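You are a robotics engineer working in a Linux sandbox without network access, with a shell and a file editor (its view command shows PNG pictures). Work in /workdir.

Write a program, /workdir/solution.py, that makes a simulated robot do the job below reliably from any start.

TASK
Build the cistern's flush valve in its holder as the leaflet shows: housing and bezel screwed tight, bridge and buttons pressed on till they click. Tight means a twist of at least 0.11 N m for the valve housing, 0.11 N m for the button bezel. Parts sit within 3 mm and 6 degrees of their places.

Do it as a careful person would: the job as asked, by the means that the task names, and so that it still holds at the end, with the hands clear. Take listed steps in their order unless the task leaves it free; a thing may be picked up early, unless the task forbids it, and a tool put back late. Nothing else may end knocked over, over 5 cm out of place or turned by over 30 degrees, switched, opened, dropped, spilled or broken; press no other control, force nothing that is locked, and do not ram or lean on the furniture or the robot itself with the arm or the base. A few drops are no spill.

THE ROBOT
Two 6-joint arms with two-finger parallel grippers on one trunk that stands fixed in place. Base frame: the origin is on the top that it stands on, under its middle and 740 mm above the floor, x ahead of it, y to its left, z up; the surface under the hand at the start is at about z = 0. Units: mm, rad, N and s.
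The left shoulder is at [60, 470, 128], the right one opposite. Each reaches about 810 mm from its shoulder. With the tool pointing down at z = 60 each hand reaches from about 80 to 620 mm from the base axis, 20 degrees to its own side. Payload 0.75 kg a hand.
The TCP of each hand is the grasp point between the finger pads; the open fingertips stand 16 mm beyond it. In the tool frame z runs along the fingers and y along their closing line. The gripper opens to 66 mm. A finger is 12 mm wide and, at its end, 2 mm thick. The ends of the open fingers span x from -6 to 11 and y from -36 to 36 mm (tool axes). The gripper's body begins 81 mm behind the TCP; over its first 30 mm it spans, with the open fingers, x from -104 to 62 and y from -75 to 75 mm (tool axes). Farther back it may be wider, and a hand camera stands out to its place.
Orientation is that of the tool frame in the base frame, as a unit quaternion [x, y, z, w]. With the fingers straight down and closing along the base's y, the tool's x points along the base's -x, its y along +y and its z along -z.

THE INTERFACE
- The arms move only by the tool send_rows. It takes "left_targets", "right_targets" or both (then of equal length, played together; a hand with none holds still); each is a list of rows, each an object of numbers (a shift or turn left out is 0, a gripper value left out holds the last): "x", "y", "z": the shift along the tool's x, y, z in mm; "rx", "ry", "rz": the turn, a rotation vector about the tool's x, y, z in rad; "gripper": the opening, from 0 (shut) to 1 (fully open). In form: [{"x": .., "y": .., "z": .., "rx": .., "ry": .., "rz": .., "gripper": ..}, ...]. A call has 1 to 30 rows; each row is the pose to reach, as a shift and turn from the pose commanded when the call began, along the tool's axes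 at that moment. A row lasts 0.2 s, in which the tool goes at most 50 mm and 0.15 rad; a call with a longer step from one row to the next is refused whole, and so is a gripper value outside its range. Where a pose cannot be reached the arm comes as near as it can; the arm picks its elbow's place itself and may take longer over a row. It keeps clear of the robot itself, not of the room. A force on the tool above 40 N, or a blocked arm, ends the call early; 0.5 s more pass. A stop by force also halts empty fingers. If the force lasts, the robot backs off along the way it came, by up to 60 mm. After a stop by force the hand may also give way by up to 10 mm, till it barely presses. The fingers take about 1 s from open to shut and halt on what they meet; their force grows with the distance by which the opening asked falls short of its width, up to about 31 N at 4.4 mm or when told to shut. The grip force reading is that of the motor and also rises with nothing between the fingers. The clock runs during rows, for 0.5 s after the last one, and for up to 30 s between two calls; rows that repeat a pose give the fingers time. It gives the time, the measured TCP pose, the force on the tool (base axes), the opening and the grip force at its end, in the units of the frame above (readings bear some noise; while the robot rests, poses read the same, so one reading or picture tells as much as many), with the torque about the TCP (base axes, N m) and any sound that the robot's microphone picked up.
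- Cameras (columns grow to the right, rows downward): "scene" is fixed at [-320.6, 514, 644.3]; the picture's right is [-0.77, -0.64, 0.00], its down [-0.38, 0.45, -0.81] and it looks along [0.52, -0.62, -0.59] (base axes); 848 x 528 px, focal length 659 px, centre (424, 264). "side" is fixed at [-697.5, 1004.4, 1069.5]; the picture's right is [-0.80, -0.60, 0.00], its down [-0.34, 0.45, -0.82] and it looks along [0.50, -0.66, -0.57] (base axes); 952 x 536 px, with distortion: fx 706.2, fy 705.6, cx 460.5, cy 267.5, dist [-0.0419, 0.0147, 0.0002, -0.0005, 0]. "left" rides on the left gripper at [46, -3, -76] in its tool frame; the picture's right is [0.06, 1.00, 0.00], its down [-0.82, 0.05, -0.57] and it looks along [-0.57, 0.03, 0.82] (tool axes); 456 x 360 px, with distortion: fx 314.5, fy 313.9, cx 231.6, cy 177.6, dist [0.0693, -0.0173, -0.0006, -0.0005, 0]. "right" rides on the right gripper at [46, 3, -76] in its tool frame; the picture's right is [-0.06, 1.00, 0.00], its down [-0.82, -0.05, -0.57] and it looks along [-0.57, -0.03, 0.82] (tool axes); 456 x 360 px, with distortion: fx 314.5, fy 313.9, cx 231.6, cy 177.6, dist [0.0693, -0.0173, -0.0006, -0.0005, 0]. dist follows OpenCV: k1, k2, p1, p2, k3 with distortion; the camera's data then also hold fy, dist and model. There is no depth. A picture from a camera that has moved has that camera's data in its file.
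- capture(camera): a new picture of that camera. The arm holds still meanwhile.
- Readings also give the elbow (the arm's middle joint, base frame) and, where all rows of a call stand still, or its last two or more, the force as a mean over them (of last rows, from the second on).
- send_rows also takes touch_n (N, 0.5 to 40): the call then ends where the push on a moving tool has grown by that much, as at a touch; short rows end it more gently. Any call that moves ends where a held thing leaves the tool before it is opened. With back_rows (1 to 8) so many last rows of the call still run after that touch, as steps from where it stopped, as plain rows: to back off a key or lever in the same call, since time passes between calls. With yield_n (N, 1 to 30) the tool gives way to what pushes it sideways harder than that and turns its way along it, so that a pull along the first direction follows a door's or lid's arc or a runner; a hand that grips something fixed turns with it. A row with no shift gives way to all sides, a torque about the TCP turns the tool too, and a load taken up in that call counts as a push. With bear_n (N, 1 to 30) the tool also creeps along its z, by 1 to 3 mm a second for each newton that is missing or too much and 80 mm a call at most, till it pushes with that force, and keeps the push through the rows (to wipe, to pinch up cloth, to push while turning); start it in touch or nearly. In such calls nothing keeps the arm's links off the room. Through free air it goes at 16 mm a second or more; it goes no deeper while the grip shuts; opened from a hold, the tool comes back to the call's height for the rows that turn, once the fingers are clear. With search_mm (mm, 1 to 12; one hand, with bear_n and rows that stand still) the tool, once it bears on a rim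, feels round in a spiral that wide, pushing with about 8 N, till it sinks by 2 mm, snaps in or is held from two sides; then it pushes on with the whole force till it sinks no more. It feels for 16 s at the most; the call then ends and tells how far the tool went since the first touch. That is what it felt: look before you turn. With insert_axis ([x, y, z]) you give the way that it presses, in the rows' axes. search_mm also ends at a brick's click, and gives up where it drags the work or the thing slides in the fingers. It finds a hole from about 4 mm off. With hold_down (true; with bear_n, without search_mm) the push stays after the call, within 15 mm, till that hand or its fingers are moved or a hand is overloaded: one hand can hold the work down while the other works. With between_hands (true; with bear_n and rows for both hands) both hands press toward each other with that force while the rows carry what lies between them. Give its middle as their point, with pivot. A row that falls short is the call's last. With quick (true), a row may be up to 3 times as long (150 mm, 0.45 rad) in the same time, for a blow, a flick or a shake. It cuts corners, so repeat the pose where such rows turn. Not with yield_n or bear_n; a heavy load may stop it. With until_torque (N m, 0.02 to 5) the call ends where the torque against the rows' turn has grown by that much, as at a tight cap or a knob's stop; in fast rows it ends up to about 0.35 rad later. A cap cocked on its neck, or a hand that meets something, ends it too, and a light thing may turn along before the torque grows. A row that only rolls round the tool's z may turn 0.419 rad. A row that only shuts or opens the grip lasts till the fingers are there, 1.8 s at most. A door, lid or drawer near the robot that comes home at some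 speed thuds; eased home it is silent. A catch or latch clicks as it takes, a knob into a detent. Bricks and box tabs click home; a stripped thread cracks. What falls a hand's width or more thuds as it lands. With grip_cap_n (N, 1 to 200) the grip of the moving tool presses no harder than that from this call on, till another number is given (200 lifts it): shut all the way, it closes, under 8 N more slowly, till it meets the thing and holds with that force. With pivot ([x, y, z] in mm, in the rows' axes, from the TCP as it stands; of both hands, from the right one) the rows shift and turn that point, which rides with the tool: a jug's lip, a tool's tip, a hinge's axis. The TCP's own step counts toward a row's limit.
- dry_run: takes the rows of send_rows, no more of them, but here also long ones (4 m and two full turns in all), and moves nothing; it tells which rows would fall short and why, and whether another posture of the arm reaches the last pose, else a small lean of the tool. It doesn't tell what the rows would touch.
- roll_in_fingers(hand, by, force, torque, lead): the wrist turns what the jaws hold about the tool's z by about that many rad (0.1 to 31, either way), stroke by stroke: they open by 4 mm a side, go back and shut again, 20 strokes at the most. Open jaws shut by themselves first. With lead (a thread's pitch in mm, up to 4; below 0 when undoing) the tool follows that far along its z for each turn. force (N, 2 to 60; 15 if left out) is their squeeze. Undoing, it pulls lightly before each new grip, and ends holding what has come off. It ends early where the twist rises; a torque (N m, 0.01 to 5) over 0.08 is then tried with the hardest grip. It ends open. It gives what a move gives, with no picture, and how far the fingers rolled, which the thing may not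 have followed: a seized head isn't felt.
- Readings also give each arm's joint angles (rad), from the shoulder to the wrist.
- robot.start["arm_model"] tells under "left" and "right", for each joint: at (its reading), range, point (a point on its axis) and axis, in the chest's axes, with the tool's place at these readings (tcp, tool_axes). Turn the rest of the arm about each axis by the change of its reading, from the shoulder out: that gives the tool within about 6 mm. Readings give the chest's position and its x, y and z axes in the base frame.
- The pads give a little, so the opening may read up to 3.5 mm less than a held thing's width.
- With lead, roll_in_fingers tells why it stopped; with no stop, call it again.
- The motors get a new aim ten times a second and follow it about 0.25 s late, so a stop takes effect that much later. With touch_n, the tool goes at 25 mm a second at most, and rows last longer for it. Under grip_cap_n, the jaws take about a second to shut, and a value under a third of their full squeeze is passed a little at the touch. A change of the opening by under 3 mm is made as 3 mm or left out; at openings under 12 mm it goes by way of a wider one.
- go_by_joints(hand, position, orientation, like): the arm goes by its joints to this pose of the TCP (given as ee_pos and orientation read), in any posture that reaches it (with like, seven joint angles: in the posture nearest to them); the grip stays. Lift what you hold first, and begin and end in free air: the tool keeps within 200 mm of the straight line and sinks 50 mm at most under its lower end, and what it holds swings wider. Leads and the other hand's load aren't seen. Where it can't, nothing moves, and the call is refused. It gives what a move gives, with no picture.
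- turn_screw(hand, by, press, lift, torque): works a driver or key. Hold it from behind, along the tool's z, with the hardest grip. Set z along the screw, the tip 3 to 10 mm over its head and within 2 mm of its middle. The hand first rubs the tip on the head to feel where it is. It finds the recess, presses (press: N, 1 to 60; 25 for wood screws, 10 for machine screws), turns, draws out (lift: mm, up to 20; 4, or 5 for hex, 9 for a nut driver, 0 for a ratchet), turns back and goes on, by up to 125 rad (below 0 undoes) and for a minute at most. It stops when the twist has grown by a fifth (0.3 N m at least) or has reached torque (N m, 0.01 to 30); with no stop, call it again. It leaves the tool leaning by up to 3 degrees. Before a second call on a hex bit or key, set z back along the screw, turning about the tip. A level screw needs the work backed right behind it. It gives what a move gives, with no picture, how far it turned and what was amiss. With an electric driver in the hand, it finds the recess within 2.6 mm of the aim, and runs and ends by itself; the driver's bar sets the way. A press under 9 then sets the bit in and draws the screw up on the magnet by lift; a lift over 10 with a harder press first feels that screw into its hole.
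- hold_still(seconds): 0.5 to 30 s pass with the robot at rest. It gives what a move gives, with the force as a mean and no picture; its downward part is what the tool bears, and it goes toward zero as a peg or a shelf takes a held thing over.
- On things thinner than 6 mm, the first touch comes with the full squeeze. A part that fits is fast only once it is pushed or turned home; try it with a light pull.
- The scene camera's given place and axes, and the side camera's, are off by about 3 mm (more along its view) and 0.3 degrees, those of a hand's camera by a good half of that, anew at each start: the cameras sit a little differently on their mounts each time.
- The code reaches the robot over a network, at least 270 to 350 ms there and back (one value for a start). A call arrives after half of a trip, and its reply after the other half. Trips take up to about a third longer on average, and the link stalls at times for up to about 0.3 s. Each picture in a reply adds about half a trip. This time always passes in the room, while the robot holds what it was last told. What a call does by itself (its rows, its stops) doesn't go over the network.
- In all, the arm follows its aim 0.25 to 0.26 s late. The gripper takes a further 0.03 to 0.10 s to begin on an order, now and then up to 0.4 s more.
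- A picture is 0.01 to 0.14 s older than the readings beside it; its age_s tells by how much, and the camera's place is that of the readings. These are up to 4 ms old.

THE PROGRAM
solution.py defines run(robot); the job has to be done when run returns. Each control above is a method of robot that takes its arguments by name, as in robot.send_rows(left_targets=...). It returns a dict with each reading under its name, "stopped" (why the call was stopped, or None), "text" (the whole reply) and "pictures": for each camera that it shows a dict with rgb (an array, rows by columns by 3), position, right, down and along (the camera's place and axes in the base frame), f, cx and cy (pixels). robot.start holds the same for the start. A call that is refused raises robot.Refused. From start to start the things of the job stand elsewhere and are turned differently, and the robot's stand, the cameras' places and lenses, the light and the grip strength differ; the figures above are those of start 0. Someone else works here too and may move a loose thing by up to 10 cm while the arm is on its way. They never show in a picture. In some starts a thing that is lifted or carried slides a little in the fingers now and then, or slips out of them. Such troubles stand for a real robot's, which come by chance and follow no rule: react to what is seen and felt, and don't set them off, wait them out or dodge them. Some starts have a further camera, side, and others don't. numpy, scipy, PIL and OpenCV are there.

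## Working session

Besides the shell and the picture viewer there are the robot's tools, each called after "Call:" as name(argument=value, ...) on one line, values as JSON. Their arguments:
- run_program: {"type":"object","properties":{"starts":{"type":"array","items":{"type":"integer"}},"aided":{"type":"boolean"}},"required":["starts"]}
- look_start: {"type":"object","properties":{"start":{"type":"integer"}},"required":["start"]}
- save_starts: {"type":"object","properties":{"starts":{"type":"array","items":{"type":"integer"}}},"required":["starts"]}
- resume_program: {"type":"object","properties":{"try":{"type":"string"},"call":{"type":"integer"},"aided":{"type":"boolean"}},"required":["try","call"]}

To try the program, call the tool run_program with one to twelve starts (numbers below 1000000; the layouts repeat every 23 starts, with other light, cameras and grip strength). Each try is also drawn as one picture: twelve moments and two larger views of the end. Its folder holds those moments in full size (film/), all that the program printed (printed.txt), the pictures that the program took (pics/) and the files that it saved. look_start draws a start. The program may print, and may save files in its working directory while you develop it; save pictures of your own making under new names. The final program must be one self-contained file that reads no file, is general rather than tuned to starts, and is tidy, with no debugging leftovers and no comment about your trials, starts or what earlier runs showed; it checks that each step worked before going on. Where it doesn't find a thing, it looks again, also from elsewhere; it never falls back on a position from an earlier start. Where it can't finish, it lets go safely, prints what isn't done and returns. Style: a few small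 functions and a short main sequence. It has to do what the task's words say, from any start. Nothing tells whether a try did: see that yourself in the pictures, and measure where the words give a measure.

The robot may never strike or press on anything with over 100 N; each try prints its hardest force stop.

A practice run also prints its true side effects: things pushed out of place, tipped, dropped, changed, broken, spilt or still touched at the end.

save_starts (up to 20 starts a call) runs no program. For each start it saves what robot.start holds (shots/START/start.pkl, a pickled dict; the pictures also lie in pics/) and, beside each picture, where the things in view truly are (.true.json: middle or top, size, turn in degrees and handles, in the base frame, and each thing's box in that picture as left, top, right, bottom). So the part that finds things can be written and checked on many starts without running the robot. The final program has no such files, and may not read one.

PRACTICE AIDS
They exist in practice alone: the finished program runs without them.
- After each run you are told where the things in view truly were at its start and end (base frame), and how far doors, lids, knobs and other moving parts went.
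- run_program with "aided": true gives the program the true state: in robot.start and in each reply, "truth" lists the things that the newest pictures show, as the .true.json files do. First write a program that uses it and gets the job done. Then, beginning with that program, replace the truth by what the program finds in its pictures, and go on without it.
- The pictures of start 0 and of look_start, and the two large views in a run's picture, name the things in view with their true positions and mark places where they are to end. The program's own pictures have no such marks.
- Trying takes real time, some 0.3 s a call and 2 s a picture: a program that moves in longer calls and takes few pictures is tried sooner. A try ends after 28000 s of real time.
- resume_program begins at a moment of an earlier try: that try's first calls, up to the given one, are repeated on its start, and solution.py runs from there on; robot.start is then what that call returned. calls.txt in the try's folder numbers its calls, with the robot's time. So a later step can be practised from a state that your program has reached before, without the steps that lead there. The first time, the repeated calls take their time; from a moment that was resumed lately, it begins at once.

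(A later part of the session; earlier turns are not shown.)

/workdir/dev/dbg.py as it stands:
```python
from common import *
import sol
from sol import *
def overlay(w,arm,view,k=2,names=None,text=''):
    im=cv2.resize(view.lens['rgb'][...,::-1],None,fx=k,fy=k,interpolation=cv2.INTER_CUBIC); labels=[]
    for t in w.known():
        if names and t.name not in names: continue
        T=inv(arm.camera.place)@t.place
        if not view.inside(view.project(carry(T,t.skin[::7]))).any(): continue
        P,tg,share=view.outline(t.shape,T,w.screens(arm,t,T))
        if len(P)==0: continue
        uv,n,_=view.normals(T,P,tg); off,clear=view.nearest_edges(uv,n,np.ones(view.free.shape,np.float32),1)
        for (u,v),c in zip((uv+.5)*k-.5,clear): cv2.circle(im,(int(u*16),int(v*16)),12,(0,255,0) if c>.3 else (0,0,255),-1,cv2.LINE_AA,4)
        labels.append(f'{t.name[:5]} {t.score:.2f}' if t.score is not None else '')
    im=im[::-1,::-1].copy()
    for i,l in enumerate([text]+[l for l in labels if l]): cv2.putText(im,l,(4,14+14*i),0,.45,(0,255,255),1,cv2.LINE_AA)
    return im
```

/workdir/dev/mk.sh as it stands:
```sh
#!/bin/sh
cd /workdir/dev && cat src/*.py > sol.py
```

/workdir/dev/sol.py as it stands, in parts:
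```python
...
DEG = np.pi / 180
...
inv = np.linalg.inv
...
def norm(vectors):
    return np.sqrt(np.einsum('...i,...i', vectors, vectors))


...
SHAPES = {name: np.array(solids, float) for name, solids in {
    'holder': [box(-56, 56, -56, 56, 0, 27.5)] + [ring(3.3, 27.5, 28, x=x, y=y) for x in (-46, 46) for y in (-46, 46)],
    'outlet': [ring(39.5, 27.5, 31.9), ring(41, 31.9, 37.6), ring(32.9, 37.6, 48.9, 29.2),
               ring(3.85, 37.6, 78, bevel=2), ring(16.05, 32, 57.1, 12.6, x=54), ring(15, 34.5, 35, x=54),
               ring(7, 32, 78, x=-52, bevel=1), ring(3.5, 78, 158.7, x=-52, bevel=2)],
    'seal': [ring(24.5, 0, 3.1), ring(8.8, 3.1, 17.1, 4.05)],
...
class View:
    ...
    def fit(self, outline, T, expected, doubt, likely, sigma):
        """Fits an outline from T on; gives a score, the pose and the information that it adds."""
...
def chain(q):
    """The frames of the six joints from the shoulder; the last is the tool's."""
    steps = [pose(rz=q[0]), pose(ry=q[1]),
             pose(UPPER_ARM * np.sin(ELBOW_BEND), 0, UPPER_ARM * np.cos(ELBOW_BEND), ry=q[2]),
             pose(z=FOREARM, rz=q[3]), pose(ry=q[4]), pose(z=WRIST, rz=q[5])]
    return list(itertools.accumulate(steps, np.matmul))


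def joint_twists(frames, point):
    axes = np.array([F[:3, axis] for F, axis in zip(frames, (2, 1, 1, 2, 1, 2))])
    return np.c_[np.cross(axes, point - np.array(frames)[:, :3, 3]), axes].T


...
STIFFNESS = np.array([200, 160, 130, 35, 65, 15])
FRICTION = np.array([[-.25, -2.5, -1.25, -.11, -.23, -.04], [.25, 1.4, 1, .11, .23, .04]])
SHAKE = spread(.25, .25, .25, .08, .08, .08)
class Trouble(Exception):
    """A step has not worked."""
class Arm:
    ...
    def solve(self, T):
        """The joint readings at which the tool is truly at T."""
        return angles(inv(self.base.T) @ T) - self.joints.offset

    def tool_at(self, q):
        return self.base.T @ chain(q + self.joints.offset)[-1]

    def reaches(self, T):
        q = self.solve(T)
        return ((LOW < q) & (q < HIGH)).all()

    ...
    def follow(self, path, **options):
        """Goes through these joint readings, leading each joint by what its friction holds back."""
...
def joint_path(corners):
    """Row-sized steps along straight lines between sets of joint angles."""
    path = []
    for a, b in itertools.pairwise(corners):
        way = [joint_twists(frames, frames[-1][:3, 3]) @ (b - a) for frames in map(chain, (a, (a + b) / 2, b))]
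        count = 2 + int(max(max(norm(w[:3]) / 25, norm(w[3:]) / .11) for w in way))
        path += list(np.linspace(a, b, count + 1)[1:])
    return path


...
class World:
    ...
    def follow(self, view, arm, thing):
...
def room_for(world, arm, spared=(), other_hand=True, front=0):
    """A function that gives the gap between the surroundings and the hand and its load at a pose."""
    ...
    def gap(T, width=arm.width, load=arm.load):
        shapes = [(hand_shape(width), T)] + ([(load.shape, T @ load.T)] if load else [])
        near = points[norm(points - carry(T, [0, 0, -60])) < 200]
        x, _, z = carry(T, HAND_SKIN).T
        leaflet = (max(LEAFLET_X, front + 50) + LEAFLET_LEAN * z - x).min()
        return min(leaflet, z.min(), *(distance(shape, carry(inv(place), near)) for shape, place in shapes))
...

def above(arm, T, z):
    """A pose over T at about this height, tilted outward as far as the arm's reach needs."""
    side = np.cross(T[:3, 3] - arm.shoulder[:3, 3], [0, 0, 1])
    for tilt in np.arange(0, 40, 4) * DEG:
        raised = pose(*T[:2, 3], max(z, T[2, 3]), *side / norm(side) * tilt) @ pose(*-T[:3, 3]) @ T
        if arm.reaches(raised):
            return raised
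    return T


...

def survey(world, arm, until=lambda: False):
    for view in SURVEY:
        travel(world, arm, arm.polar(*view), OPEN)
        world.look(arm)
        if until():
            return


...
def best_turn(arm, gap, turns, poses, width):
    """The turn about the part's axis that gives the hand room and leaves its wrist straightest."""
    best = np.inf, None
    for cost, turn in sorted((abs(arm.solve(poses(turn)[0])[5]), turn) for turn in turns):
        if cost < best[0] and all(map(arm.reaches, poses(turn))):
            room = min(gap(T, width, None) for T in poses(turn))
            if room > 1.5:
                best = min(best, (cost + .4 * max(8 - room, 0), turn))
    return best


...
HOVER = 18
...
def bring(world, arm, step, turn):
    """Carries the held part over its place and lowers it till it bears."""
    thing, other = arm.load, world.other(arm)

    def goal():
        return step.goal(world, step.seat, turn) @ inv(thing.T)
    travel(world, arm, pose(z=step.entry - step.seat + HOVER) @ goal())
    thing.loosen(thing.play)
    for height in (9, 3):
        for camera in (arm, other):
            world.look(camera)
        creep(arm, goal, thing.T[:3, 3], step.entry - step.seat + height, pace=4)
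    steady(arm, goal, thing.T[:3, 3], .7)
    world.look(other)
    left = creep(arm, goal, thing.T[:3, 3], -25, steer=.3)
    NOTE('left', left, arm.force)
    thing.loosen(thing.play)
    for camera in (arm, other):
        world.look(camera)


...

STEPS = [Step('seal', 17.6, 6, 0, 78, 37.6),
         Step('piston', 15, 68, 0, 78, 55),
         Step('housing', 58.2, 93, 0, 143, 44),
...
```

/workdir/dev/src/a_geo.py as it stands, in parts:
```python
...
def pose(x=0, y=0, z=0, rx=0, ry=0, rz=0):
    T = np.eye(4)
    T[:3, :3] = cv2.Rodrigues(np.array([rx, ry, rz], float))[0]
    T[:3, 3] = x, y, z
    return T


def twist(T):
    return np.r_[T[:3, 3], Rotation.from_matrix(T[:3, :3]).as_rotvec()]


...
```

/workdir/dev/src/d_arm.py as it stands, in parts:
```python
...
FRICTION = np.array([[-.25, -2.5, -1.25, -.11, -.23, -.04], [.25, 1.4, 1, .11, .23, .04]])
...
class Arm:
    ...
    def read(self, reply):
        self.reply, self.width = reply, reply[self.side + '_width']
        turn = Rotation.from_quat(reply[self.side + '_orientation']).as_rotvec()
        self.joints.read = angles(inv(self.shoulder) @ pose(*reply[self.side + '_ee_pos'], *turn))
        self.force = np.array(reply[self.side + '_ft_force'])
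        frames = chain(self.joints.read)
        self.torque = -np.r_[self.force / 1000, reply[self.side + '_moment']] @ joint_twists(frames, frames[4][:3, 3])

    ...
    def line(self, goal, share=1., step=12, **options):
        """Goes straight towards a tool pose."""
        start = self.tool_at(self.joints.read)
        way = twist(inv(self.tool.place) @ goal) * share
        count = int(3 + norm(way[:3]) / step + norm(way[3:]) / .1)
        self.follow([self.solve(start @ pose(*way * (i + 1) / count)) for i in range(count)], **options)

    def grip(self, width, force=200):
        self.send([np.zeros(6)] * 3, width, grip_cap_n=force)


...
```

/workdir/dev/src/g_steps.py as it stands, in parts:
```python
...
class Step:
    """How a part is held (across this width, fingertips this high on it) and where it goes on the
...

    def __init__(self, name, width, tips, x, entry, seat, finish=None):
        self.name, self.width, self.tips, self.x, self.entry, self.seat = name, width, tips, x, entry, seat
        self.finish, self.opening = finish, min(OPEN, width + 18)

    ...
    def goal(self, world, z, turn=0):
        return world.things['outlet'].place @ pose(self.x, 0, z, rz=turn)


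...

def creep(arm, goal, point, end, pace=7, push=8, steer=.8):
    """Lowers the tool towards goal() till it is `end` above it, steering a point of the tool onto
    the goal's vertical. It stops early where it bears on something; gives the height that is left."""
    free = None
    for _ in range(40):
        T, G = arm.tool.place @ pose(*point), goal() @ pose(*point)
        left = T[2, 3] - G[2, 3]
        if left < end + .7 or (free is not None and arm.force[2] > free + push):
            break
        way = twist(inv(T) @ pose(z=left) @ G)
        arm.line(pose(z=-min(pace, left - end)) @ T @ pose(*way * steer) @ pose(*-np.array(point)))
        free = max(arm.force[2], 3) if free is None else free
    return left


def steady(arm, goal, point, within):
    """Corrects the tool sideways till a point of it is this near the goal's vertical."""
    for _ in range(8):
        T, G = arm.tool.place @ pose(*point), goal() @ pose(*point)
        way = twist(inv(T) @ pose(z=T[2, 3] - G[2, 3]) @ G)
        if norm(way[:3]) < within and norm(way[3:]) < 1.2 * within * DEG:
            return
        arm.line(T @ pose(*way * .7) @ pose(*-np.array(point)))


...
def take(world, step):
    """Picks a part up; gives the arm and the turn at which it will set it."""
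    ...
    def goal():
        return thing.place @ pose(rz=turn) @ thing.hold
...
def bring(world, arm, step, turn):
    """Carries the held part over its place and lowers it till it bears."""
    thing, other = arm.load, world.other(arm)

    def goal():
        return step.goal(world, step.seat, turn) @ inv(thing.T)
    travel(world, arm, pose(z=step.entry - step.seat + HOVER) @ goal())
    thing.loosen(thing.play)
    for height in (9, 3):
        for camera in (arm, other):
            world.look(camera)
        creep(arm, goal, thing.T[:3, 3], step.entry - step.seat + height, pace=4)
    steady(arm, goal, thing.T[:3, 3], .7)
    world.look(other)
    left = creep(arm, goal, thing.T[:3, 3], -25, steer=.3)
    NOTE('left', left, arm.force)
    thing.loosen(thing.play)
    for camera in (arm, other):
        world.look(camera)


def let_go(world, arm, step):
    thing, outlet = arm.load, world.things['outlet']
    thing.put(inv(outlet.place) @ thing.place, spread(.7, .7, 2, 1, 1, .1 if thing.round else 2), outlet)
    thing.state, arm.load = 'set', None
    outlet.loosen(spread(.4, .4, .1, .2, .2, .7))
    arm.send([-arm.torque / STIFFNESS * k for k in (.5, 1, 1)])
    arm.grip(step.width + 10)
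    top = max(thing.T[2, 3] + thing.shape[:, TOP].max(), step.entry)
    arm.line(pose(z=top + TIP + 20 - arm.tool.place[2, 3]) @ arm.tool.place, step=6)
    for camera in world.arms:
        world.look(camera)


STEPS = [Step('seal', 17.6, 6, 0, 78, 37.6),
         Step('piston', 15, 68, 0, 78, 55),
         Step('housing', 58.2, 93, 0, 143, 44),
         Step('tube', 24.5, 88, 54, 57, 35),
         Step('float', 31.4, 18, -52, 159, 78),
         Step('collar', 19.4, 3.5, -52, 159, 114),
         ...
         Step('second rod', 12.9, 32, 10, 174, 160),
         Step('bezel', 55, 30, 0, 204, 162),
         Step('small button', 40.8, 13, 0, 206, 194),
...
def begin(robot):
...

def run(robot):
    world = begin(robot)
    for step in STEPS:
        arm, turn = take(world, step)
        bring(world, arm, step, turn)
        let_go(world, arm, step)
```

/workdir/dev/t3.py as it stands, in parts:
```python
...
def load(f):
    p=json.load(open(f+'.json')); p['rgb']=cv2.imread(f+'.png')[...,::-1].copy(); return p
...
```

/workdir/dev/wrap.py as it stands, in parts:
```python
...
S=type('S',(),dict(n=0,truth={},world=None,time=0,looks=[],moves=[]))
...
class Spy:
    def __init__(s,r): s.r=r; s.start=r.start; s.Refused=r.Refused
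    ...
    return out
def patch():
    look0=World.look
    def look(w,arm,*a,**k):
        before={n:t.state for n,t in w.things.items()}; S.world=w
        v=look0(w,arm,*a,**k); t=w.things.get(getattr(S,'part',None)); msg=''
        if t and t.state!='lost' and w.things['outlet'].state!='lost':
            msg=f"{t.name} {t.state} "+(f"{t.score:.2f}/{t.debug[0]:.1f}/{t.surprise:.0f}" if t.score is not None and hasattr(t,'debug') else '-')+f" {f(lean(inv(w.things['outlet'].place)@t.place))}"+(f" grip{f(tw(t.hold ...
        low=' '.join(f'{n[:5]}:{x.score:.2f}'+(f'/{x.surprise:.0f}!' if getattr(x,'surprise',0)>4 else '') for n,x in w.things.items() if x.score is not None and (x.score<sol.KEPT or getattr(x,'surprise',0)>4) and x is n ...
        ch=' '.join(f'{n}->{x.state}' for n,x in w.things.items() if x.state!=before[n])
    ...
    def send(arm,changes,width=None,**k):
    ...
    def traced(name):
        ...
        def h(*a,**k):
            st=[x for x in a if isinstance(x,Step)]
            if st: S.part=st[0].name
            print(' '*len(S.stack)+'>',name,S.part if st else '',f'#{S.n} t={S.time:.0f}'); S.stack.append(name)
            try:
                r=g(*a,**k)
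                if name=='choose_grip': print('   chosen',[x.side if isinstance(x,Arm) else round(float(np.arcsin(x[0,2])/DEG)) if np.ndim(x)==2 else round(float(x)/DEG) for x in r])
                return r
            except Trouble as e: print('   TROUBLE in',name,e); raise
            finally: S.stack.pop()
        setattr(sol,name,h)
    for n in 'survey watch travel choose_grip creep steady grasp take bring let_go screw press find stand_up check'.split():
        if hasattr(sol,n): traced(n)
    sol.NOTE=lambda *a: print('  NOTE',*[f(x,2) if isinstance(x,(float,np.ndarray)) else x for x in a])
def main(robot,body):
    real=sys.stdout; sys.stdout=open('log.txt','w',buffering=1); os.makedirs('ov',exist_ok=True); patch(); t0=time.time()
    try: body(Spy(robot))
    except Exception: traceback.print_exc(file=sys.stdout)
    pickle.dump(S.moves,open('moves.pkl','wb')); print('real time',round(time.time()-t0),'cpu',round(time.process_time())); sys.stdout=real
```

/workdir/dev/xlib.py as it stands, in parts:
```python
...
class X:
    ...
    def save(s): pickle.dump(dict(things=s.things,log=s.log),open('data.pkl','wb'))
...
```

```bash
cd /workdir/dev; cat > an3.py <<'E'
import sys
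from common import *
from sol import *
np.set_printoptions(precision=2,suppress=True,linewidth=220)
M=pickle.load(open(sys.argv[1]+'/moves.pkl','rb'))
for n,side,q0,t0,c,q1,t1,want,st in M:
    if int(sys.argv[2])<=n<=int(sys.argv[3]): print(n,st,'defl',(c-(q1-q0))/DEG,'dtau/K',(t1-t0)/STIFFNESS/DEG,'tau',t1)
E
python3 an3.py ../runs/009_start0 58 74
```

```text
58 creep defl [-0.17 -0.05  0.55 -0.47 -0.44  0.03] dtau/K [-0.05  0.21  0.23 -0.3  -0.01 -0.12] tau [ 0.24  1.57  1.09 -0.08 -0.29 -0.01]
59 steady defl [-0.18 -0.65  0.06  0.21 -0.04  0.28] dtau/K [-0.2  -0.53 -0.17  0.24  0.14  0.13] tau [-0.44  0.08  0.7   0.07 -0.13  0.03]
61 creep defl [ 0.09  1.03 -0.44  0.02  0.51  0.1 ] dtau/K [ 0.11  1.34  1.26 -0.02 -0.2  -0.01] tau [-0.05  3.81  3.57  0.06 -0.36  0.03]
62 creep defl [ 0.14  0.49 -0.03 -0.07  0.23  0.21] dtau/K [ 0.01  0.32 -0.21 -0.11  0.05 -0.08] tau [-0.03  4.72  3.09 -0.01 -0.3   0.  ]
63 creep defl [ 0.02  0.34  0.1  -0.02  0.05  0.1 ] dtau/K [0.05 0.57 0.26 0.2  0.25 0.22] tau [ 0.13  6.3   3.68  0.11 -0.01  0.06]
64 creep defl [-0.01 -0.26  0.34  0.01 -0.49 -0.22] dtau/K [-0.   -0.11 -0.5  -0.13 -0.07 -0.13] tau [ 0.12  6.01  2.54  0.03 -0.09  0.03]
65 creep defl [ 0.   -0.02  0.66  0.02 -0.83 -0.11] dtau/K [ 0.02  0.34  0.81 -0.   -0.24 -0.09] tau [ 0.17  6.95  4.37  0.03 -0.37  0.01]
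66 creep defl [-0.02  0.05  0.01  0.06  0.13 -0.14] dtau/K [ 0.06  0.3   0.01 -0.08  0.02  0.04] tau [ 0.38  7.79  4.4  -0.02 -0.34  0.02]
67 creep defl [-0.02  0.2  -0.42  0.03  0.68 -0.1 ] dtau/K [-0.08 -0.62 -0.06 -0.03  0.06 -0.11] tau [ 0.11  6.06  4.26 -0.04 -0.28 -0.01]
68 creep defl [ 0.03  0.2   0.06  0.   -0.04 -0.02] dtau/K [ 0.02  0.78  0.46 -0.05 -0.17  0.03] tau [ 0.19  8.23  5.31 -0.07 -0.47 -0.01]
69 creep defl [ 0.04  0.65  0.31 -0.03 -0.58  0.13] dtau/K [0.   1.35 0.18 0.25 0.39 0.04] tau [ 0.2  12.    5.73  0.08 -0.03  0.  ]
72 let_go defl [-0.11 -4.26 -1.84 -0.16 -0.46  0.39] dtau/K [-0.13 -5.59 -3.7  -0.02 -0.19  0.29] tau [-0.24 -3.6  -2.67  0.07 -0.25  0.08]
73 let_go defl [ 0.02  0.51  0.46 -0.11  0.82 -0.1 ] dtau/K [ 0.12  0.25  0.55 -0.14 -0.   -0.2 ] tau [ 0.17 -2.91 -1.42 -0.01 -0.25  0.02]
74 let_go defl [-0.06  0.32 -0.63  0.09  0.66  0.08] dtau/K [-0.04 -0.08  0.1  -0.13  0.47 -0.17] tau [ 0.01 -3.13 -1.21 -0.09  0.29 -0.02]
```

```bash
cd /workdir/dev; python3 - <<'E'
p='src/g_steps.py'; s=open(p).read()
old=s[s.index("def creep("):s.index("def steady(")]
new='''def creep(arm, goal, point, end, pace=7, push=14, steer=.8):
    """Lowers the tool towards goal() till it is `end` above it, steering a point of the tool onto
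    the goal's vertical. It stops early where it bears on something; gives the height that is left."""
    left = np.inf
    for _ in range(50):
        T, G = arm.tool.place @ pose(*point), goal() @ pose(*point)
        before, left = left, T[2, 3] - G[2, 3]
        if left < end + .7 or arm.force[2] > push or (before - .5 < left < 1 and arm.force[2] > 12):
            break
        way, down = twist(inv(T) @ pose(z=left) @ G), min(pace, left - end, push + 3 - arm.force[2])
        arm.line(pose(z=-down) @ T @ pose(*way * steer) @ pose(*-np.array(point)))
    return left


'''
s=s.replace(old,new)
s=s.replace("    arm.send([-arm.torque / STIFFNESS * k for k in (.5, 1, 1)])\n","    arm.ease()\n")
s=s.replace("def __init__(self, name, width, tips, x, entry, seat, finish=None):","def __init__(self, name, width, tips, x, entry, seat, push=33):")
s=s.replace("self.finish, self.opening = finish,","self.push, self.opening = push,")
s=s.replace("-25, steer=.3)","-25, push=step.push, steer=.3)")
s=s.replace("Step('housing', 58.2, 93, 0, 143, 44)","Step('housing', 58.2, 93, 0, 143, 44, 12)")
s=s.replace("Step('bezel', 55, 30, 0, 204, 162)","Step('bezel', 55, 30, 0, 204, 162, 12)")
s=s.replace("""    for step in STEPS:
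        arm, turn = take(world, step)
        bring(world, arm, step, turn)
        let_go(world, arm, step)
""","""    for step in STEPS:
        fit(world, step)
""")
s=s.replace("def run(robot):","""def fit(world, step):
    arm, turn = take(world, step)
    bring(world, arm, step, turn)
    let_go(world, arm, step)


def run(robot):""")
open(p,'w').write(s)
p='src/d_arm.py'; s=open(p).read()
s=s.replace("    def grip(self,",'''    def ease(self):
        """Takes back what the arm pushes with, so that it does not spring when it lets go."""
        for _ in range(2):
            change = .55 * (np.clip(self.torque, *FRICTION / 2) - self.torque) / STIFFNESS
            self.send([change / 2, change, change])

    def grip(self,''')
open(p,'w').write(s)
p='wrap.py'; s=open(p).read()
s=s.replace("            if st: S.part=st[0].name\n","""            if st: S.part=st[0].name
            if name in ('fit','screw','bring','press'): save(a[0],f'{name}_{S.part.split()[0]}')
""")
s=s.replace("'survey watch","'fit survey watch")
s=s.replace("def patch():",'''def save(w,name):
    r=w.robot
    for o in (w,*w.arms): o.robot=None
    pickle.dump((w,S.n,S.truth),open(f'state_{S.n}.pkl','wb'))
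    for o in (w,*w.arms): o.robot=r
def restore(robot,run,n):
    w,S.n,S.truth=pickle.load(open(f'/workdir/runs/{run}/state_{n}.pkl','rb')); S.world=w
    for o in (w,*w.arms): o.robot=robot
    for t in w.things.values(): t.shape=SHAPES[t.name]
    return w
def patch():''')
open(p,'w').write(s)
E
sh mk.sh; cat > ../solution.py <<'E'
import sys; sys.path.insert(0,'/workdir/dev')
import wrap, sol
def body(robot):
    w=sol.begin(robot)
    for st in sol.STEPS[:3]: sol.fit(w,st)
    wrap.save(w,'end')
def run(robot):
    wrap.main(robot, body)
E
```

```text
(no output)
```

Call:
run_program(starts=[0], aided=true)

```text
start 0: the program ran to its end; ended at 198 s after 98 calls; force stops 0; side effects: ut flush piston is still touched; picture: runs/010_start0/film.png
truly, at the start (base frame, mm): rubber seal middle [89.0, 183.0, 9.0], turned -86.0 degrees; valve piston middle [-16.0, 140.0, 44.0], turned -103.0 degrees; overflow tube middle [170.0, -242.0, 63.0], turned -90.0 degrees; float middle [198.0, 109.0, 18.0], turned -89.0 degrees; stop collar middle [167.0, 282.0, 7.0], turned -62.0 degrees; push rod middle [170.0, -152.0, 30.0], turned -90.0 degrees; push rod middle [170.0, -192.0, 30.0], turned -90.0 degrees; valve housing middle [76.0, 263.0, 55.0], turned -92.0 degrees; valve bridge middle [71.0, -193.0, 17.0], turned -82.0 degrees; button bezel middle [244.0, -350.0, 22.0], turned -86.0 degrees; large flush button middle [-43.0, -236.0, 11.0], turned -56.0 degrees; small flush button middle [162.0, -386.0, 11.0], turned -129.0 degrees; leaflet middle [452.0, 127.0, 133.0], turned -74.0 degrees; valve outlet middle [130.0, -6.0, 81.0], turned -90.0 degrees
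truly, at the end (base frame, mm): rubber seal middle [131.0, -2.0, 47.0], turned -26.0 degrees; valve piston middle [-15.0, 139.0, 89.0], turned -104.0 degrees; overflow tube middle [170.0, -242.0, 63.0], turned -90.0 degrees; float middle [198.0, 109.0, 18.0], turned -89.0 degrees; stop collar middle [167.0, 282.0, 7.0], turned -62.0 degrees; push rod middle [170.0, -152.0, 30.0], turned -90.0 degrees; push rod middle [170.0, -192.0, 30.0], turned -90.0 degrees; valve housing middle [76.0, 263.0, 55.0], turned -92.0 degrees; valve bridge middle [71.0, -193.0, 17.0], turned -82.0 degrees; button bezel middle [244.0, -350.0, 22.0], turned -86.0 degrees; large flush button middle [-43.0, -236.0, 11.0], turned -56.0 degrees; small flush button middle [162.0, -386.0, 11.0], turned -129.0 degrees; valve outlet middle [131.0, -7.0, 81.0], turned -90.0 degrees
```

```bash
cd /workdir; sed -n '/mv 61/,$p' runs/010_start0/log.txt | cut -c1-170
```

```text
    mv 61 l 3 part[-0.3 -1.3 78.9 0.3 0.1 29.8] F [0.0 4.7 1.6] M [-0.12 -0.11 -0.01] w 16.3 
  > steady  #61 t=140
    mv 62 l 3 part[-0.7 -0.8 76.0 0.2 0.4 29.9] F [0.2 -6.0 2.7] M [0.25 0.01 -0.02] w 16.3 
    mv 63 l 3 part[-0.1 -0.1 75.5 -0.0 0.0 30.0] F [1.4 -11.7 2.7] M [0.28 0.14 0.05] w 16.3 
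 look 64 r seal held 0.67/0.7/0 [-0.1 -0.2 75.5 0.0 -0.0 30.0] grip[1.8 0.0 3.0 -0.0 -0.2] true[-0 -1] z[75 93] tilt 0 yaw 64   
  > creep  #64 t=143
    mv 65 l 3 part[0.9 0.5 73.5 -0.5 -0.2 30.1] F [0.1 -3.5 9.0] M [0.27 0.13 0.00] w 16.3 
    mv 66 l 3 part[1.7 0.8 70.1 -0.8 -0.3 30.1] F [0.5 -2.2 14.5] M [0.35 0.17 0.03] w 16.3 
    mv 67 l 3 part[1.8 0.6 64.8 -1.0 0.1 30.0] F [-0.2 -2.2 13.6] M [0.35 -0.02 0.00] w 16.3 
    mv 68 l 3 part[1.0 1.0 55.8 -0.4 -0.1 30.0] F [-1.7 5.6 10.8] M [-0.19 0.05 0.02] w 16.3 
    mv 69 l 3 part[1.6 0.9 51.5 -0.6 -0.5 30.2] F [1.0 -0.1 16.3] M [0.38 -0.09 -0.02] w 16.3 
    mv 70 l 3 part[1.7 0.6 43.1 -0.4 -0.1 29.8] F [-0.7 1.7 13.0] M [0.32 0.11 0.03] w 16.3 
    mv 71 l 3 part[1.9 0.8 38.9 -0.6 -0.1 29.8] F [0.6 -3.0 17.8] M [0.37 0.16 0.01] w 16.3 
    mv 72 l 3 part[1.9 0.8 38.6 -0.6 -0.1 30.2] F [0.9 1.8 25.8] M [0.70 0.22 0.01] w 16.3 
    mv 73 l 3 part[2.0 0.8 38.6 -0.9 -0.2 30.3] F [0.2 2.0 38.9] M [1.32 -0.02 0.05] w 16.3 
  NOTE left [1.02] [0.20 2.00 38.90]
 look 74 l seal held - [2.0 0.9 38.6 -0.9 -0.2 30.3] grip[1.8 0.1 3.0 -0.0 -0.2] true[1 0] z[38 56] tilt 0 yaw 64 | low outle:0.26 
 look 75 r seal held - [1.9 0.8 38.6 -0.9 -0.3 30.3] grip[1.8 0.1 3.0 -0.0 -0.2] true[1 0] z[38 56] tilt 0 yaw 64   
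 > let_go seal #75 t=157
    mv 76 l 3 tip[-1.8 -0.1 3.2] F [-0.6 9.4 1.8] M [0.55 -0.33 0.04] w 16.3 
    mv 77 l 3 tip[-1.8 -0.1 3.2] F [-1.4 8.0 0.0] M [0.21 0.01 0.09] w 16.3 
    mv 78 l 3 tip[0.7 -1.0 3.8] F [0.3 2.9 -3.7] M [0.17 0.08 0.06] w 27.4 {'grip_cap_n': 200}
    mv 79 l 12 tip[0.7 -1.0 56.0] F [0.2 -1.5 -6.5] M [-0.25 0.01 0.02] w 27.4 
 look 80 l seal set 0.82/0.7/2 [0.6 0.1 38.7 -0.9 -0.4 30.3] true[1 0] z[38 56] tilt 0 yaw 64   
 look 81 r seal set 0.76/0.4/0 [0.6 0.1 38.7 -0.8 -0.3 30.3] true[1 0] z[38 56] tilt 0 yaw 64   
> fit piston #81 t=166
 > take piston #81 t=166
  > choose_grip piston #81 t=166
   chosen ['left', 0, 240, 10]
  > watch  #81 t=166
  > travel  #81 t=166
    mv 82 l 30 tip[54.0 13.8 178.4] F [-0.3 -0.6 4.4] M [0.27 0.07 0.02] w 65.4 
    mv 83 l 6 tip[-0.5 -0.3 117.3] F [1.0 -1.2 5.2] M [0.21 -0.11 -0.01] w 65.4 
 look 84 l piston loose 0.50/1.0/2 [-141.0 -146.0 -0.1 -0.1 -0.0 89.6] true[-141 -147] z[0 88] tilt 0 yaw -13   
    mv 85 l 3 tip[-1.7 -0.1 115.1] F [1.7 3.1 1.1] M [-0.29 0.10 -0.02] w 32.7 {'grip_cap_n': 200}
  > creep  #85 t=180
    mv 86 l 3 tip[-1.7 -1.1 105.4] F [-1.1 -1.0 3.7] M [0.27 0.09 0.05] w 32.7 
    mv 87 l 3 tip[0.3 0.7 95.7] F [-0.4 -1.3 4.5] M [0.29 0.03 0.05] w 32.7 
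    mv 88 l 3 tip[1.1 -0.4 92.3] F [-0.3 -1.5 5.1] M [0.27 -0.14 -0.01] w 32.7 
 look 89 l piston loose 0.56/1.0/1 [-141.1 -146.0 0.0 -0.2 0.1 89.6] true[-141 -147] z[0 88] tilt 0 yaw -13   
  > steady  #89 t=184
    mv 90 l 3 tip[1.2 0.0 90.4] F [-0.6 -6.7 -0.5] M [0.08 -0.09 -0.07] w 32.7 
    mv 91 l 3 tip[-0.0 1.1 89.0] F [-2.9 -11.8 0.1] M [0.26 -0.12 -0.06] w 32.7 
  > creep  #91 t=187
    mv 92 l 3 tip[-0.4 0.4 80.0] F [0.2 -0.9 4.4] M [0.30 0.04 0.05] w 32.7 
    mv 93 l 3 tip[-0.6 0.5 70.0] F [-0.2 -1.4 3.4] M [0.26 -0.12 0.00] w 32.7 
    mv 94 l 3 tip[1.4 0.0 65.2] F [-0.5 -1.6 4.1] M [0.29 0.03 0.03] w 32.7 
 look 95 l piston loose 0.45/0.9/1 [-141.1 -146.0 0.1 -0.2 0.1 89.6] true[-141 -147] z[0 88] tilt 0 yaw -13   
  > grasp piston #95 t=192
    mv 96 l 3 tip[1.0 0.4 64.5] F [-0.3 0.6 2.3] M [-0.03 -0.09 -0.01] w 14.4 {'grip_cap_n': 200}
    mv 97 l 10 part[-140.4 -145.8 45.0 -0.3 0.2 -30.4] F [-0.8 -1.8 -6.4] M [-0.28 0.07 0.02] w 14.4 
 look 98 l piston held 0.50/0.7/1 [-140.7 -146.1 45.7 -0.2 0.5 -30.3] grip[1.3 -0.6 4.2 -0.4 -0.5] true[-140 -146] z[45 134] tilt 0 yaw -14   
 > bring piston #98 t=197
  > travel  #98 t=197
   TROUBLE in travel no free way for the left hand
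   TROUBLE in bring no free way for the left hand
   TROUBLE in fit no free way for the left hand
Traceback (most recent call last):
  File "/workdir/dev/wrap.py", line 86, in main
    try: body(Spy(robot))
         ~~~~^^^^^^^^^^^^
  File "solution.py", line 5, in body
    for st in sol.STEPS[:3]: sol.fit(w,st)
                             ~~~~~~~^^^^^^
  File "/workdir/dev/wrap.py", line 75, in h
    r=g(*a,**k)
  File "/workdir/dev/sol.py", line 910, in fit
    bring(world, arm, step, turn)
    ~~~~~^^^^^^^^^^^^^^^^^^^^^^^^
  File "/workdir/dev/wrap.py", line 75, in h
    r=g(*a,**k)
  File "/workdir/dev/sol.py", line 852, in bring
    travel(world, arm, pose(z=step.entry - step.seat + HOVER) @ goal())
    ~~~~~~^^^^^^^^^^^^^^^^^^^^^^^^^^^^^^^^^^^^^^^^^^^^^^^^^^^^^^^^^^^^^
  File "/workdir/dev/wrap.py", line 75, in h
    r=g(*a,**k)
  File "/workdir/dev/sol.py", line 715, in travel
    raise Trouble(f'no free way for the {arm.side} hand')
sol.Trouble: no free way for the left hand
real time 185 cpu 39
```

```bash
cd /workdir/dev; cat > t4.py <<'E'
import sys
from common import *
import wrap,sol
from sol import *
w=wrap.restore(None,'010_start0',98); arm=w.arms[0]; step=STEPS[1]; thing=arm.load
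goal=pose(z=step.entry - step.seat + HOVER) @ step.goal(w, step.seat, 10*DEG) @ inv(thing.T)
start=arm.tool.place; gap=room_for(w,arm,front=130)
print(gap(start),gap(goal))
for z in (0,200,260):
    corners = [start, above(arm, start, z), above(arm, goal, z), goal]
    path = joint_path([arm.solve(T) for T in corners])
    print(z,[ (arm.tool_at(q)[:3,3].round().tolist(),round(gap(arm.tool_at(q)),1),round(gap(arm.tool_at(q),load=None),1)) for q in path[::3]])
E
python3 t4.py
cat > an4.py <<'E'
import sys
from common import *
from sol import *
np.set_printoptions(precision=2,suppress=True,linewidth=220)
M=sum([pickle.load(open(r+'/moves.pkl','rb')) for r in sys.argv[1:]],[])
for n,side,q0,t0,c,q1,t1,want,st in M:
    if st in('creep','steady') and t1[1]<2.5 and want is not None:
        J=joint_twists(chain(q0),chain(q0)[-1][:3,3])[:3]
        print(n,st[:2],'want',((want-q0)/DEG)[[1,2,4]],'sent',(c/DEG)[[1,2,4]],'got',((q1-q0)/DEG)[[1,2,4]],'t0',t0[[1,2,4]],'t1',t1[[1,2,4]],'err',J@(q1-want))
E
python3 an4.py ../runs/009_start0 ../runs/010_start0
```

```text
8.17265346842514 17.999967730632846
0 [([-19.0, 137.0, 126.0], np.float64(8.2), np.float64(8.2)), ([1.0, 101.0, 139.0], np.float64(0.0), np.float64(0.0)), ([41.0, 53.0, 157.0], np.float64(5.6), np.float64(19.2)), ([91.0, 15.0, 169.0], np.float64(21.2), np.float64(24.5)), ([129.0, -3.0, 176.0], np.float64(18.0), np.float64(36.8))]
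200 [([-19.0, 136.0, 140.0], np.float64(6.8), np.float64(6.8)), ([-19.0, 136.0, 185.0], np.float64(7.8), np.float64(7.8)), ([2.0, 102.0, 206.0], np.float64(0.0), np.float64(0.0)), ([42.0, 55.0, 209.0], np.float64(25.5), np.float64(27.1)), ([91.0, 17.0, 205.0], np.float64(23.6), np.float64(43.3)), ([129.0, -4.0, 188.0], np.float64(27.1), np.float64(36.7))]
260 [([-20.0, 133.0, 144.0], np.float64(4.7), np.float64(4.7)), ([-21.0, 130.0, 202.0], np.float64(2.4), np.float64(2.4)), ([-19.0, 137.0, 260.0], np.float64(18.1), np.float64(18.1)), ([14.0, 84.0, 270.0], np.float64(16.7), np.float64(16.7)), ([57.0, 39.0, 271.0], np.float64(40.9), np.float64(40.9)), ([110.0, 5.0, 264.0], np.float64(34.9), np.float64(62.5)), ([129.0, -7.0, 227.0], np.float64(32.5), np.float64(35.2)), ([129.0, -3.0, 176.0], np.float64(18.0), np.float64(36.8))]
41 cr want [ 1.2   0.69 -2.41] sent [ 1.4   0.69 -2.41] got [ 1.6   0.42 -2.27] t0 [ 0.83  1.23 -0.27] t1 [ 1.29  1.29 -0.29] err [-0.03 -0.78 -0.85]
42 cr want [ 0.95  1.   -2.28] sent [ 0.99  1.   -2.28] got [ 0.98  1.11 -2.45] t0 [ 1.29  1.29 -0.29] t1 [ 1.    1.09 -0.26] err [-0.07  0.13 -0.6 ]
43 cr want [ 0.12  0.08 -0.24] sent [ 0.26  0.08 -0.24] got [ 0.05  0.1  -0.21] t0 [ 1.    1.09 -0.26] t1 [ 1.23  1.19 -0.24] err [0.28 0.2  0.24]
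45 cr want [ 1.23  0.69 -1.95] sent [ 1.29  0.69 -1.95] got [ 1.36  0.66 -2.05] t0 [ 1.23  1.19 -0.24] t1 [ 0.75  1.07 -0.25] err [ 1.1  -0.25 -0.58]
46 cr want [ 1.04  0.6  -1.64] sent [ 1.27  0.6  -1.64] got [ 1.3   0.55 -1.49] t0 [ 0.75  1.07 -0.25] t1 [ 0.95  1.15 -0.28] err [ 0.39  0.68 -1.15]
54 cr want [-0.01  0.79 -1.01] sent [-0.06  0.82 -1.01] got [-0.01  0.74 -0.74] t0 [ 1.41  0.95 -0.26] t1 [ 1.41  1.02 -0.31] err [-0.57  0.6   0.27]
55 cr want [ 0.02  0.27 -0.51] sent [ 0.02  0.27 -0.51] got [ 0.    0.68 -0.73] t0 [ 1.41  1.02 -0.31] t1 [ 1.    0.57 -0.28] err [ 0.62  1.19 -1.91]
58 cr want [ 0.24  0.39 -0.8 ] sent [ 0.39  0.58 -0.8 ] got [ 0.44  0.02 -0.35] t0 [ 1.    0.57 -0.28] t1 [ 1.57  1.09 -0.29] err [1.24 0.12 0.2 ]
59 st want [-0.14  0.22 -0.31] sent [-0.68  0.22 -0.31] got [-0.03  0.16 -0.27] t0 [ 1.57  1.09 -0.29] t1 [ 0.08  0.7  -0.13] err [-0.54 -0.17 -0.61]
41 cr want [ 1.19  0.7  -2.23] sent [ 1.35  0.82 -2.46] got [ 1.31  0.72 -2.39] t0 [0.95 0.71 0.03] t1 [ 1.06  1.11 -0.31] err [-0.25 -0.33 -0.68]
42 cr want [ 1.15  0.77 -1.96] sent [ 1.27  0.77 -1.96] got [ 1.31  0.72 -1.93] t0 [ 1.06  1.11 -0.31] t1 [ 0.71  0.91 -0.27] err [-0.04  0.07 -0.67]
43 cr want [ 0.21  0.24 -0.58] sent [ 0.46  0.28 -0.58] got [ 0.45  0.34 -0.59] t0 [ 0.71  0.91 -0.27] t1 [ 0.92  1.21 -0.27] err [ 0.43  1.06 -1.66]
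45 st want [-0.01  0.01 -0.27] sent [-0.06  0.01 -0.27] got [ 0.04 -0.03  0.11] t0 [ 0.92  1.21 -0.27] t1 [ 1.12  0.21 -0.24] err [ 1.1   1.17 -0.09]
46 st want [-0.04  0.05 -0.35] sent [-0.18  0.23 -0.35] got [ 0.01  0.04 -0.66] t0 [ 1.12  0.21 -0.24] t1 [ 0.57  1.07 -0.27] err [ 0.03 -1.05 -0.22]
47 cr want [ 1.21  0.71 -1.83] sent [ 1.51  0.71 -1.83] got [ 1.01  0.84 -1.86] t0 [ 0.57  1.07 -0.27] t1 [ 1.06  1.08 -0.25] err [-0.97  0.42  0.52]
48 cr want [ 1.05  0.34 -1.29] sent [ 1.17  0.34 -1.29] got [ 1.25  0.46 -1.36] t0 [ 1.06  1.08 -0.25] t1 [ 1.25  0.83 -0.25] err [-0.08  0.99 -1.55]
56 cr want [ 0.19  0.46 -0.71] sent [ 0.19  0.47 -0.73] got [ 0.34  0.1  -0.3 ] t0 [ 1.52  0.99 -0.2 ] t1 [ 1.17  1.11 -0.31] err [ 0.8  -0.07  0.64]
57 cr want [-0.    0.58 -0.74] sent [-0.01  0.58 -0.74] got [ 0.21  0.76 -1.08] t0 [ 1.17  1.11 -0.31] t1 [ 0.66  1.19 -0.23] err [-0.27 -0.33 -2.68]
60 cr want [ 0.03  0.6  -0.73] sent [ 0.17  0.6  -0.73] got [-0.03  0.51 -0.58] t0 [ 0.66  1.19 -0.23] t1 [ 1.12  0.94 -0.25] err [-0.26  0.05  0.99]
61 cr want [ 0.04  0.12 -0.17] sent [ 0.14  0.15 -0.17] got [ 0.28  0.12 -0.11] t0 [ 1.12  0.94 -0.25] t1 [1.69 0.26 0.13] err [-1.22  0.18 -2.09]
62 st want [-0.1   0.17 -0.29] sent [-0.52  0.49 -0.61] got [ 0.04  0.53 -0.61] t0 [1.69 0.26 0.13] t1 [ 0.05  0.98 -0.25] err [-0.29  0.61 -3.02]
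63 st want [-0.03  0.04 -0.2 ] sent [-0.13  0.05 -0.2 ] got [-0.03  0.14 -0.38] t0 [ 0.05  0.98 -0.25] t1 [-0.96  1.38 -0.3 ] err [ 0.13 -0.13 -0.43]
86 cr want [ 0.33  1.42 -2.  ] sent [ 0.34  1.73 -2.48] got [ 0.57  1.27 -2.17] t0 [1.38 0.29 0.31] t1 [ 0.8   0.93 -0.24] err [-1.36 -1.07 -0.7 ]
87 cr want [ 0.42  1.33 -1.74] sent [ 0.64  1.36 -1.74] got [ 0.38  1.52 -1.74] t0 [ 0.8   0.93 -0.24] t1 [ 1.02  1.13 -0.27] err [ 0.6   0.88 -0.71]
88 cr want [ 0.21  0.26 -0.59] sent [ 0.35  0.26 -0.59] got [ 0.35  0.27 -0.7 ] t0 [ 1.02  1.13 -0.27] t1 [ 1.18  1.29 -0.3 ] err [ 1.11 -0.57 -0.89]
90 st want [-0.15  0.19 -0.14] sent [-0.76  0.19 -0.14] got [ 0.02  0.32 -0.26] t0 [ 1.18  1.29 -0.3 ] t1 [-1.46  0.56 -0.1 ] err [ 0.94  0.18 -1.7 ]
91 st want [-0.07  0.08 -0.18] sent [-0.33  0.28 -0.29] got [-0.04  0.33 -0.3 ] t0 [-1.46  0.56 -0.1 ] t1 [-2.4   1.21 -0.28] err [-0.26  1.09 -1.41]
92 cr want [ 0.75  0.95 -1.88] sent [ 2.11  0.95 -1.88] got [ 0.85  0.82 -1.67] t0 [-2.4   1.21 -0.28] t1 [ 1.09  1.02 -0.28] err [-0.48  0.15  0.02]
93 cr want [ 0.69  1.04 -1.91] sent [ 0.8   1.04 -1.91] got [ 0.85  1.06 -1.91] t0 [ 1.09  1.02 -0.28] t1 [ 0.66  0.82 -0.28] err [-0.55  0.34 -1.08]
94 cr want [ 0.1   0.29 -0.58] sent [ 0.36  0.37 -0.58] got [ 0.48  0.41 -0.82] t0 [ 0.66  0.82 -0.28] t1 [ 0.88  1.05 -0.27] err [ 1.41 -0.18 -2.86]
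```

```bash
cd /workdir/dev; python3 - <<'E'
p='src/f_plan.py'; s=open(p).read()
old=s[s.index("def above("):s.index("def survey(")]
new='''def above(arm, T, z, pull=0):
    """A pose over T at this height, pulled towards the arm's easy reach and tilted as far as it needs."""
    out = (T - arm.shoulder)[:3, 3] * [1, 1, 0]
    x, y, _ = T[:3, 3] + out / norm(out) * np.clip(250 - norm(out), -pull, pull)
    for tilt in np.arange(0, 40, 4) * DEG:
        raised = pose(x, y, max(z, T[2, 3]), *np.cross(out / norm(out), [0, 0, tilt])) @ pose(*-T[:3, 3]) @ T
        if arm.reaches(raised):
            return raised
    return T


def travel(world, arm, goal, width=None):
    """Takes the hand to a pose by the lowest way that keeps clear of everything."""
    start = arm.tool.place
    gap = room_for(world, arm, front=max(start[0, 3], goal[0, 3]))
    widest = max(arm.width, width or 0)
    ends = [(T[:3, 3], gap(T, widest)) for T in (start, goal)]
    heights = np.arange(min(start[2, 3], goal[2, 3]), 380, 20)
    for z, pull in sorted(itertools.product(heights, (0, 70, 160)), key=sum):
        up, down = ([above(arm, T, h) for h in np.arange(T[2, 3], z + 1, 45)] + [above(arm, T, z), above(arm, T, z, pull)]
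                    for T in (start, goal))
        path = joint_path([arm.solve(T) for T in [start, *up, *down[::-1], goal]])
        poses = map(arm.tool_at, sorted(path, key=lambda q: norm(q - path[len(path) // 2])))
        if all(gap(T, widest) >= min(22, *(.6 * g + .15 * norm(T[:2, 3] - p[:2]) for p, g in ends)) for T in poses):
            return arm.follow(path, width=width)
    raise Trouble(f'no free way for the {arm.side} hand')


'''
s=s.replace(old,new); open(p,'w').write(s)
p='src/d_arm.py'; s=open(p).read()
s=s.replace("[.25, 1.4, 1,","[.25, 1.1, 1,")
s=s.replace("count = 2 + int(max(max(norm(w[:3]) / 25, norm(w[3:]) / .11) for w in way))","count = int(.99 + max(max(norm(w[:3]) / 25, norm(w[3:]) / .11) for w in way))")
s=s.replace("    return path\n","    return path + [corners[-1]]\n")
open(p,'w').write(s)
p='src/g_steps.py'; s=open(p).read()
s=s.replace("(before - .5 < left < 1 and","(before - .5 < left < 2 and").replace("push + 3 - arm.force[2])","(push + 4 - arm.force[2]) / 2)")
s=s.replace("for height in (9, 3):","for height in (10, 5):").replace("thing.T[:3, 3], .7)","thing.T[:3, 3], 1)")
s=s.replace("Step('seal', 17.6, 6, 0, 78, 37.6)","Step('seal', 17.6, 7, 0, 78, 38.3)").replace("Step('piston', 15, 68,","Step('piston', 15, 69,")
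s=s.replace("cost + .4 * max(8 - room, 0)","cost + 20 / min(room, 25)")
open(p,'w').write(s)
E
sh mk.sh; cat > res.sh <<'E'
#!/bin/sh
# res.sh run n first last [python lines]
cat > /workdir/solution.py <<F
import sys; sys.path.insert(0,'/workdir/dev')
import wrap, sol
from sol import *
def body(robot):
    w=wrap.restore(robot,'$1',$2)
    $5
    for st in STEPS[$3:$4]: sol.fit(w,st)
    wrap.save(w,'end')
def run(robot):
    wrap.main(robot, body)
F
E
sh res.sh 010_start0 81 1 3
```

```text
(no output)
```

Call:
resume_program(try="010_start0", call=81, aided=true)

```text
start 0: the program ran to its end; ended at 313 s after 94 calls; force stops 0; side effects: none; picture: runs/011_start0/film.png
truly, at the start (base frame, mm): rubber seal middle [89.0, 183.0, 9.0], turned -86.0 degrees; valve piston middle [-16.0, 140.0, 44.0], turned -103.0 degrees; overflow tube middle [170.0, -242.0, 63.0], turned -90.0 degrees; float middle [198.0, 109.0, 18.0], turned -89.0 degrees; stop collar middle [167.0, 282.0, 7.0], turned -62.0 degrees; push rod middle [170.0, -152.0, 30.0], turned -90.0 degrees; push rod middle [170.0, -192.0, 30.0], turned -90.0 degrees; valve housing middle [76.0, 263.0, 55.0], turned -92.0 degrees; valve bridge middle [71.0, -193.0, 17.0], turned -82.0 degrees; button bezel middle [244.0, -350.0, 22.0], turned -86.0 degrees; large flush button middle [-43.0, -236.0, 11.0], turned -56.0 degrees; small flush button middle [162.0, -386.0, 11.0], turned -129.0 degrees; leaflet middle [452.0, 127.0, 133.0], turned -74.0 degrees; valve outlet middle [130.0, -6.0, 81.0], turned -90.0 degrees
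truly, at the end (base frame, mm): rubber seal middle [131.0, -2.0, 47.0], turned -25.0 degrees; valve piston middle [131.0, -1.0, 100.0], turned -43.0 degrees; overflow tube middle [170.0, -242.0, 63.0], turned -90.0 degrees; float middle [198.0, 109.0, 18.0], turned -89.0 degrees; stop collar middle [167.0, 282.0, 7.0], turned -62.0 degrees; push rod middle [170.0, -152.0, 30.0], turned -90.0 degrees; push rod middle [170.0, -192.0, 30.0], turned -90.0 degrees; valve housing middle [131.0, -1.0, 99.0], turned -83.0 degrees; valve bridge middle [71.0, -193.0, 17.0], turned -82.0 degrees; button bezel middle [244.0, -350.0, 22.0], turned -86.0 degrees; large flush button middle [-43.0, -236.0, 11.0], turned -56.0 degrees; small flush button middle [162.0, -386.0, 11.0], turned -129.0 degrees; valve outlet middle [131.0, -7.0, 81.0], turned -89.0 degrees; leaflet middle [452.0, 127.0, 133.0], turned -74.0 degrees
```

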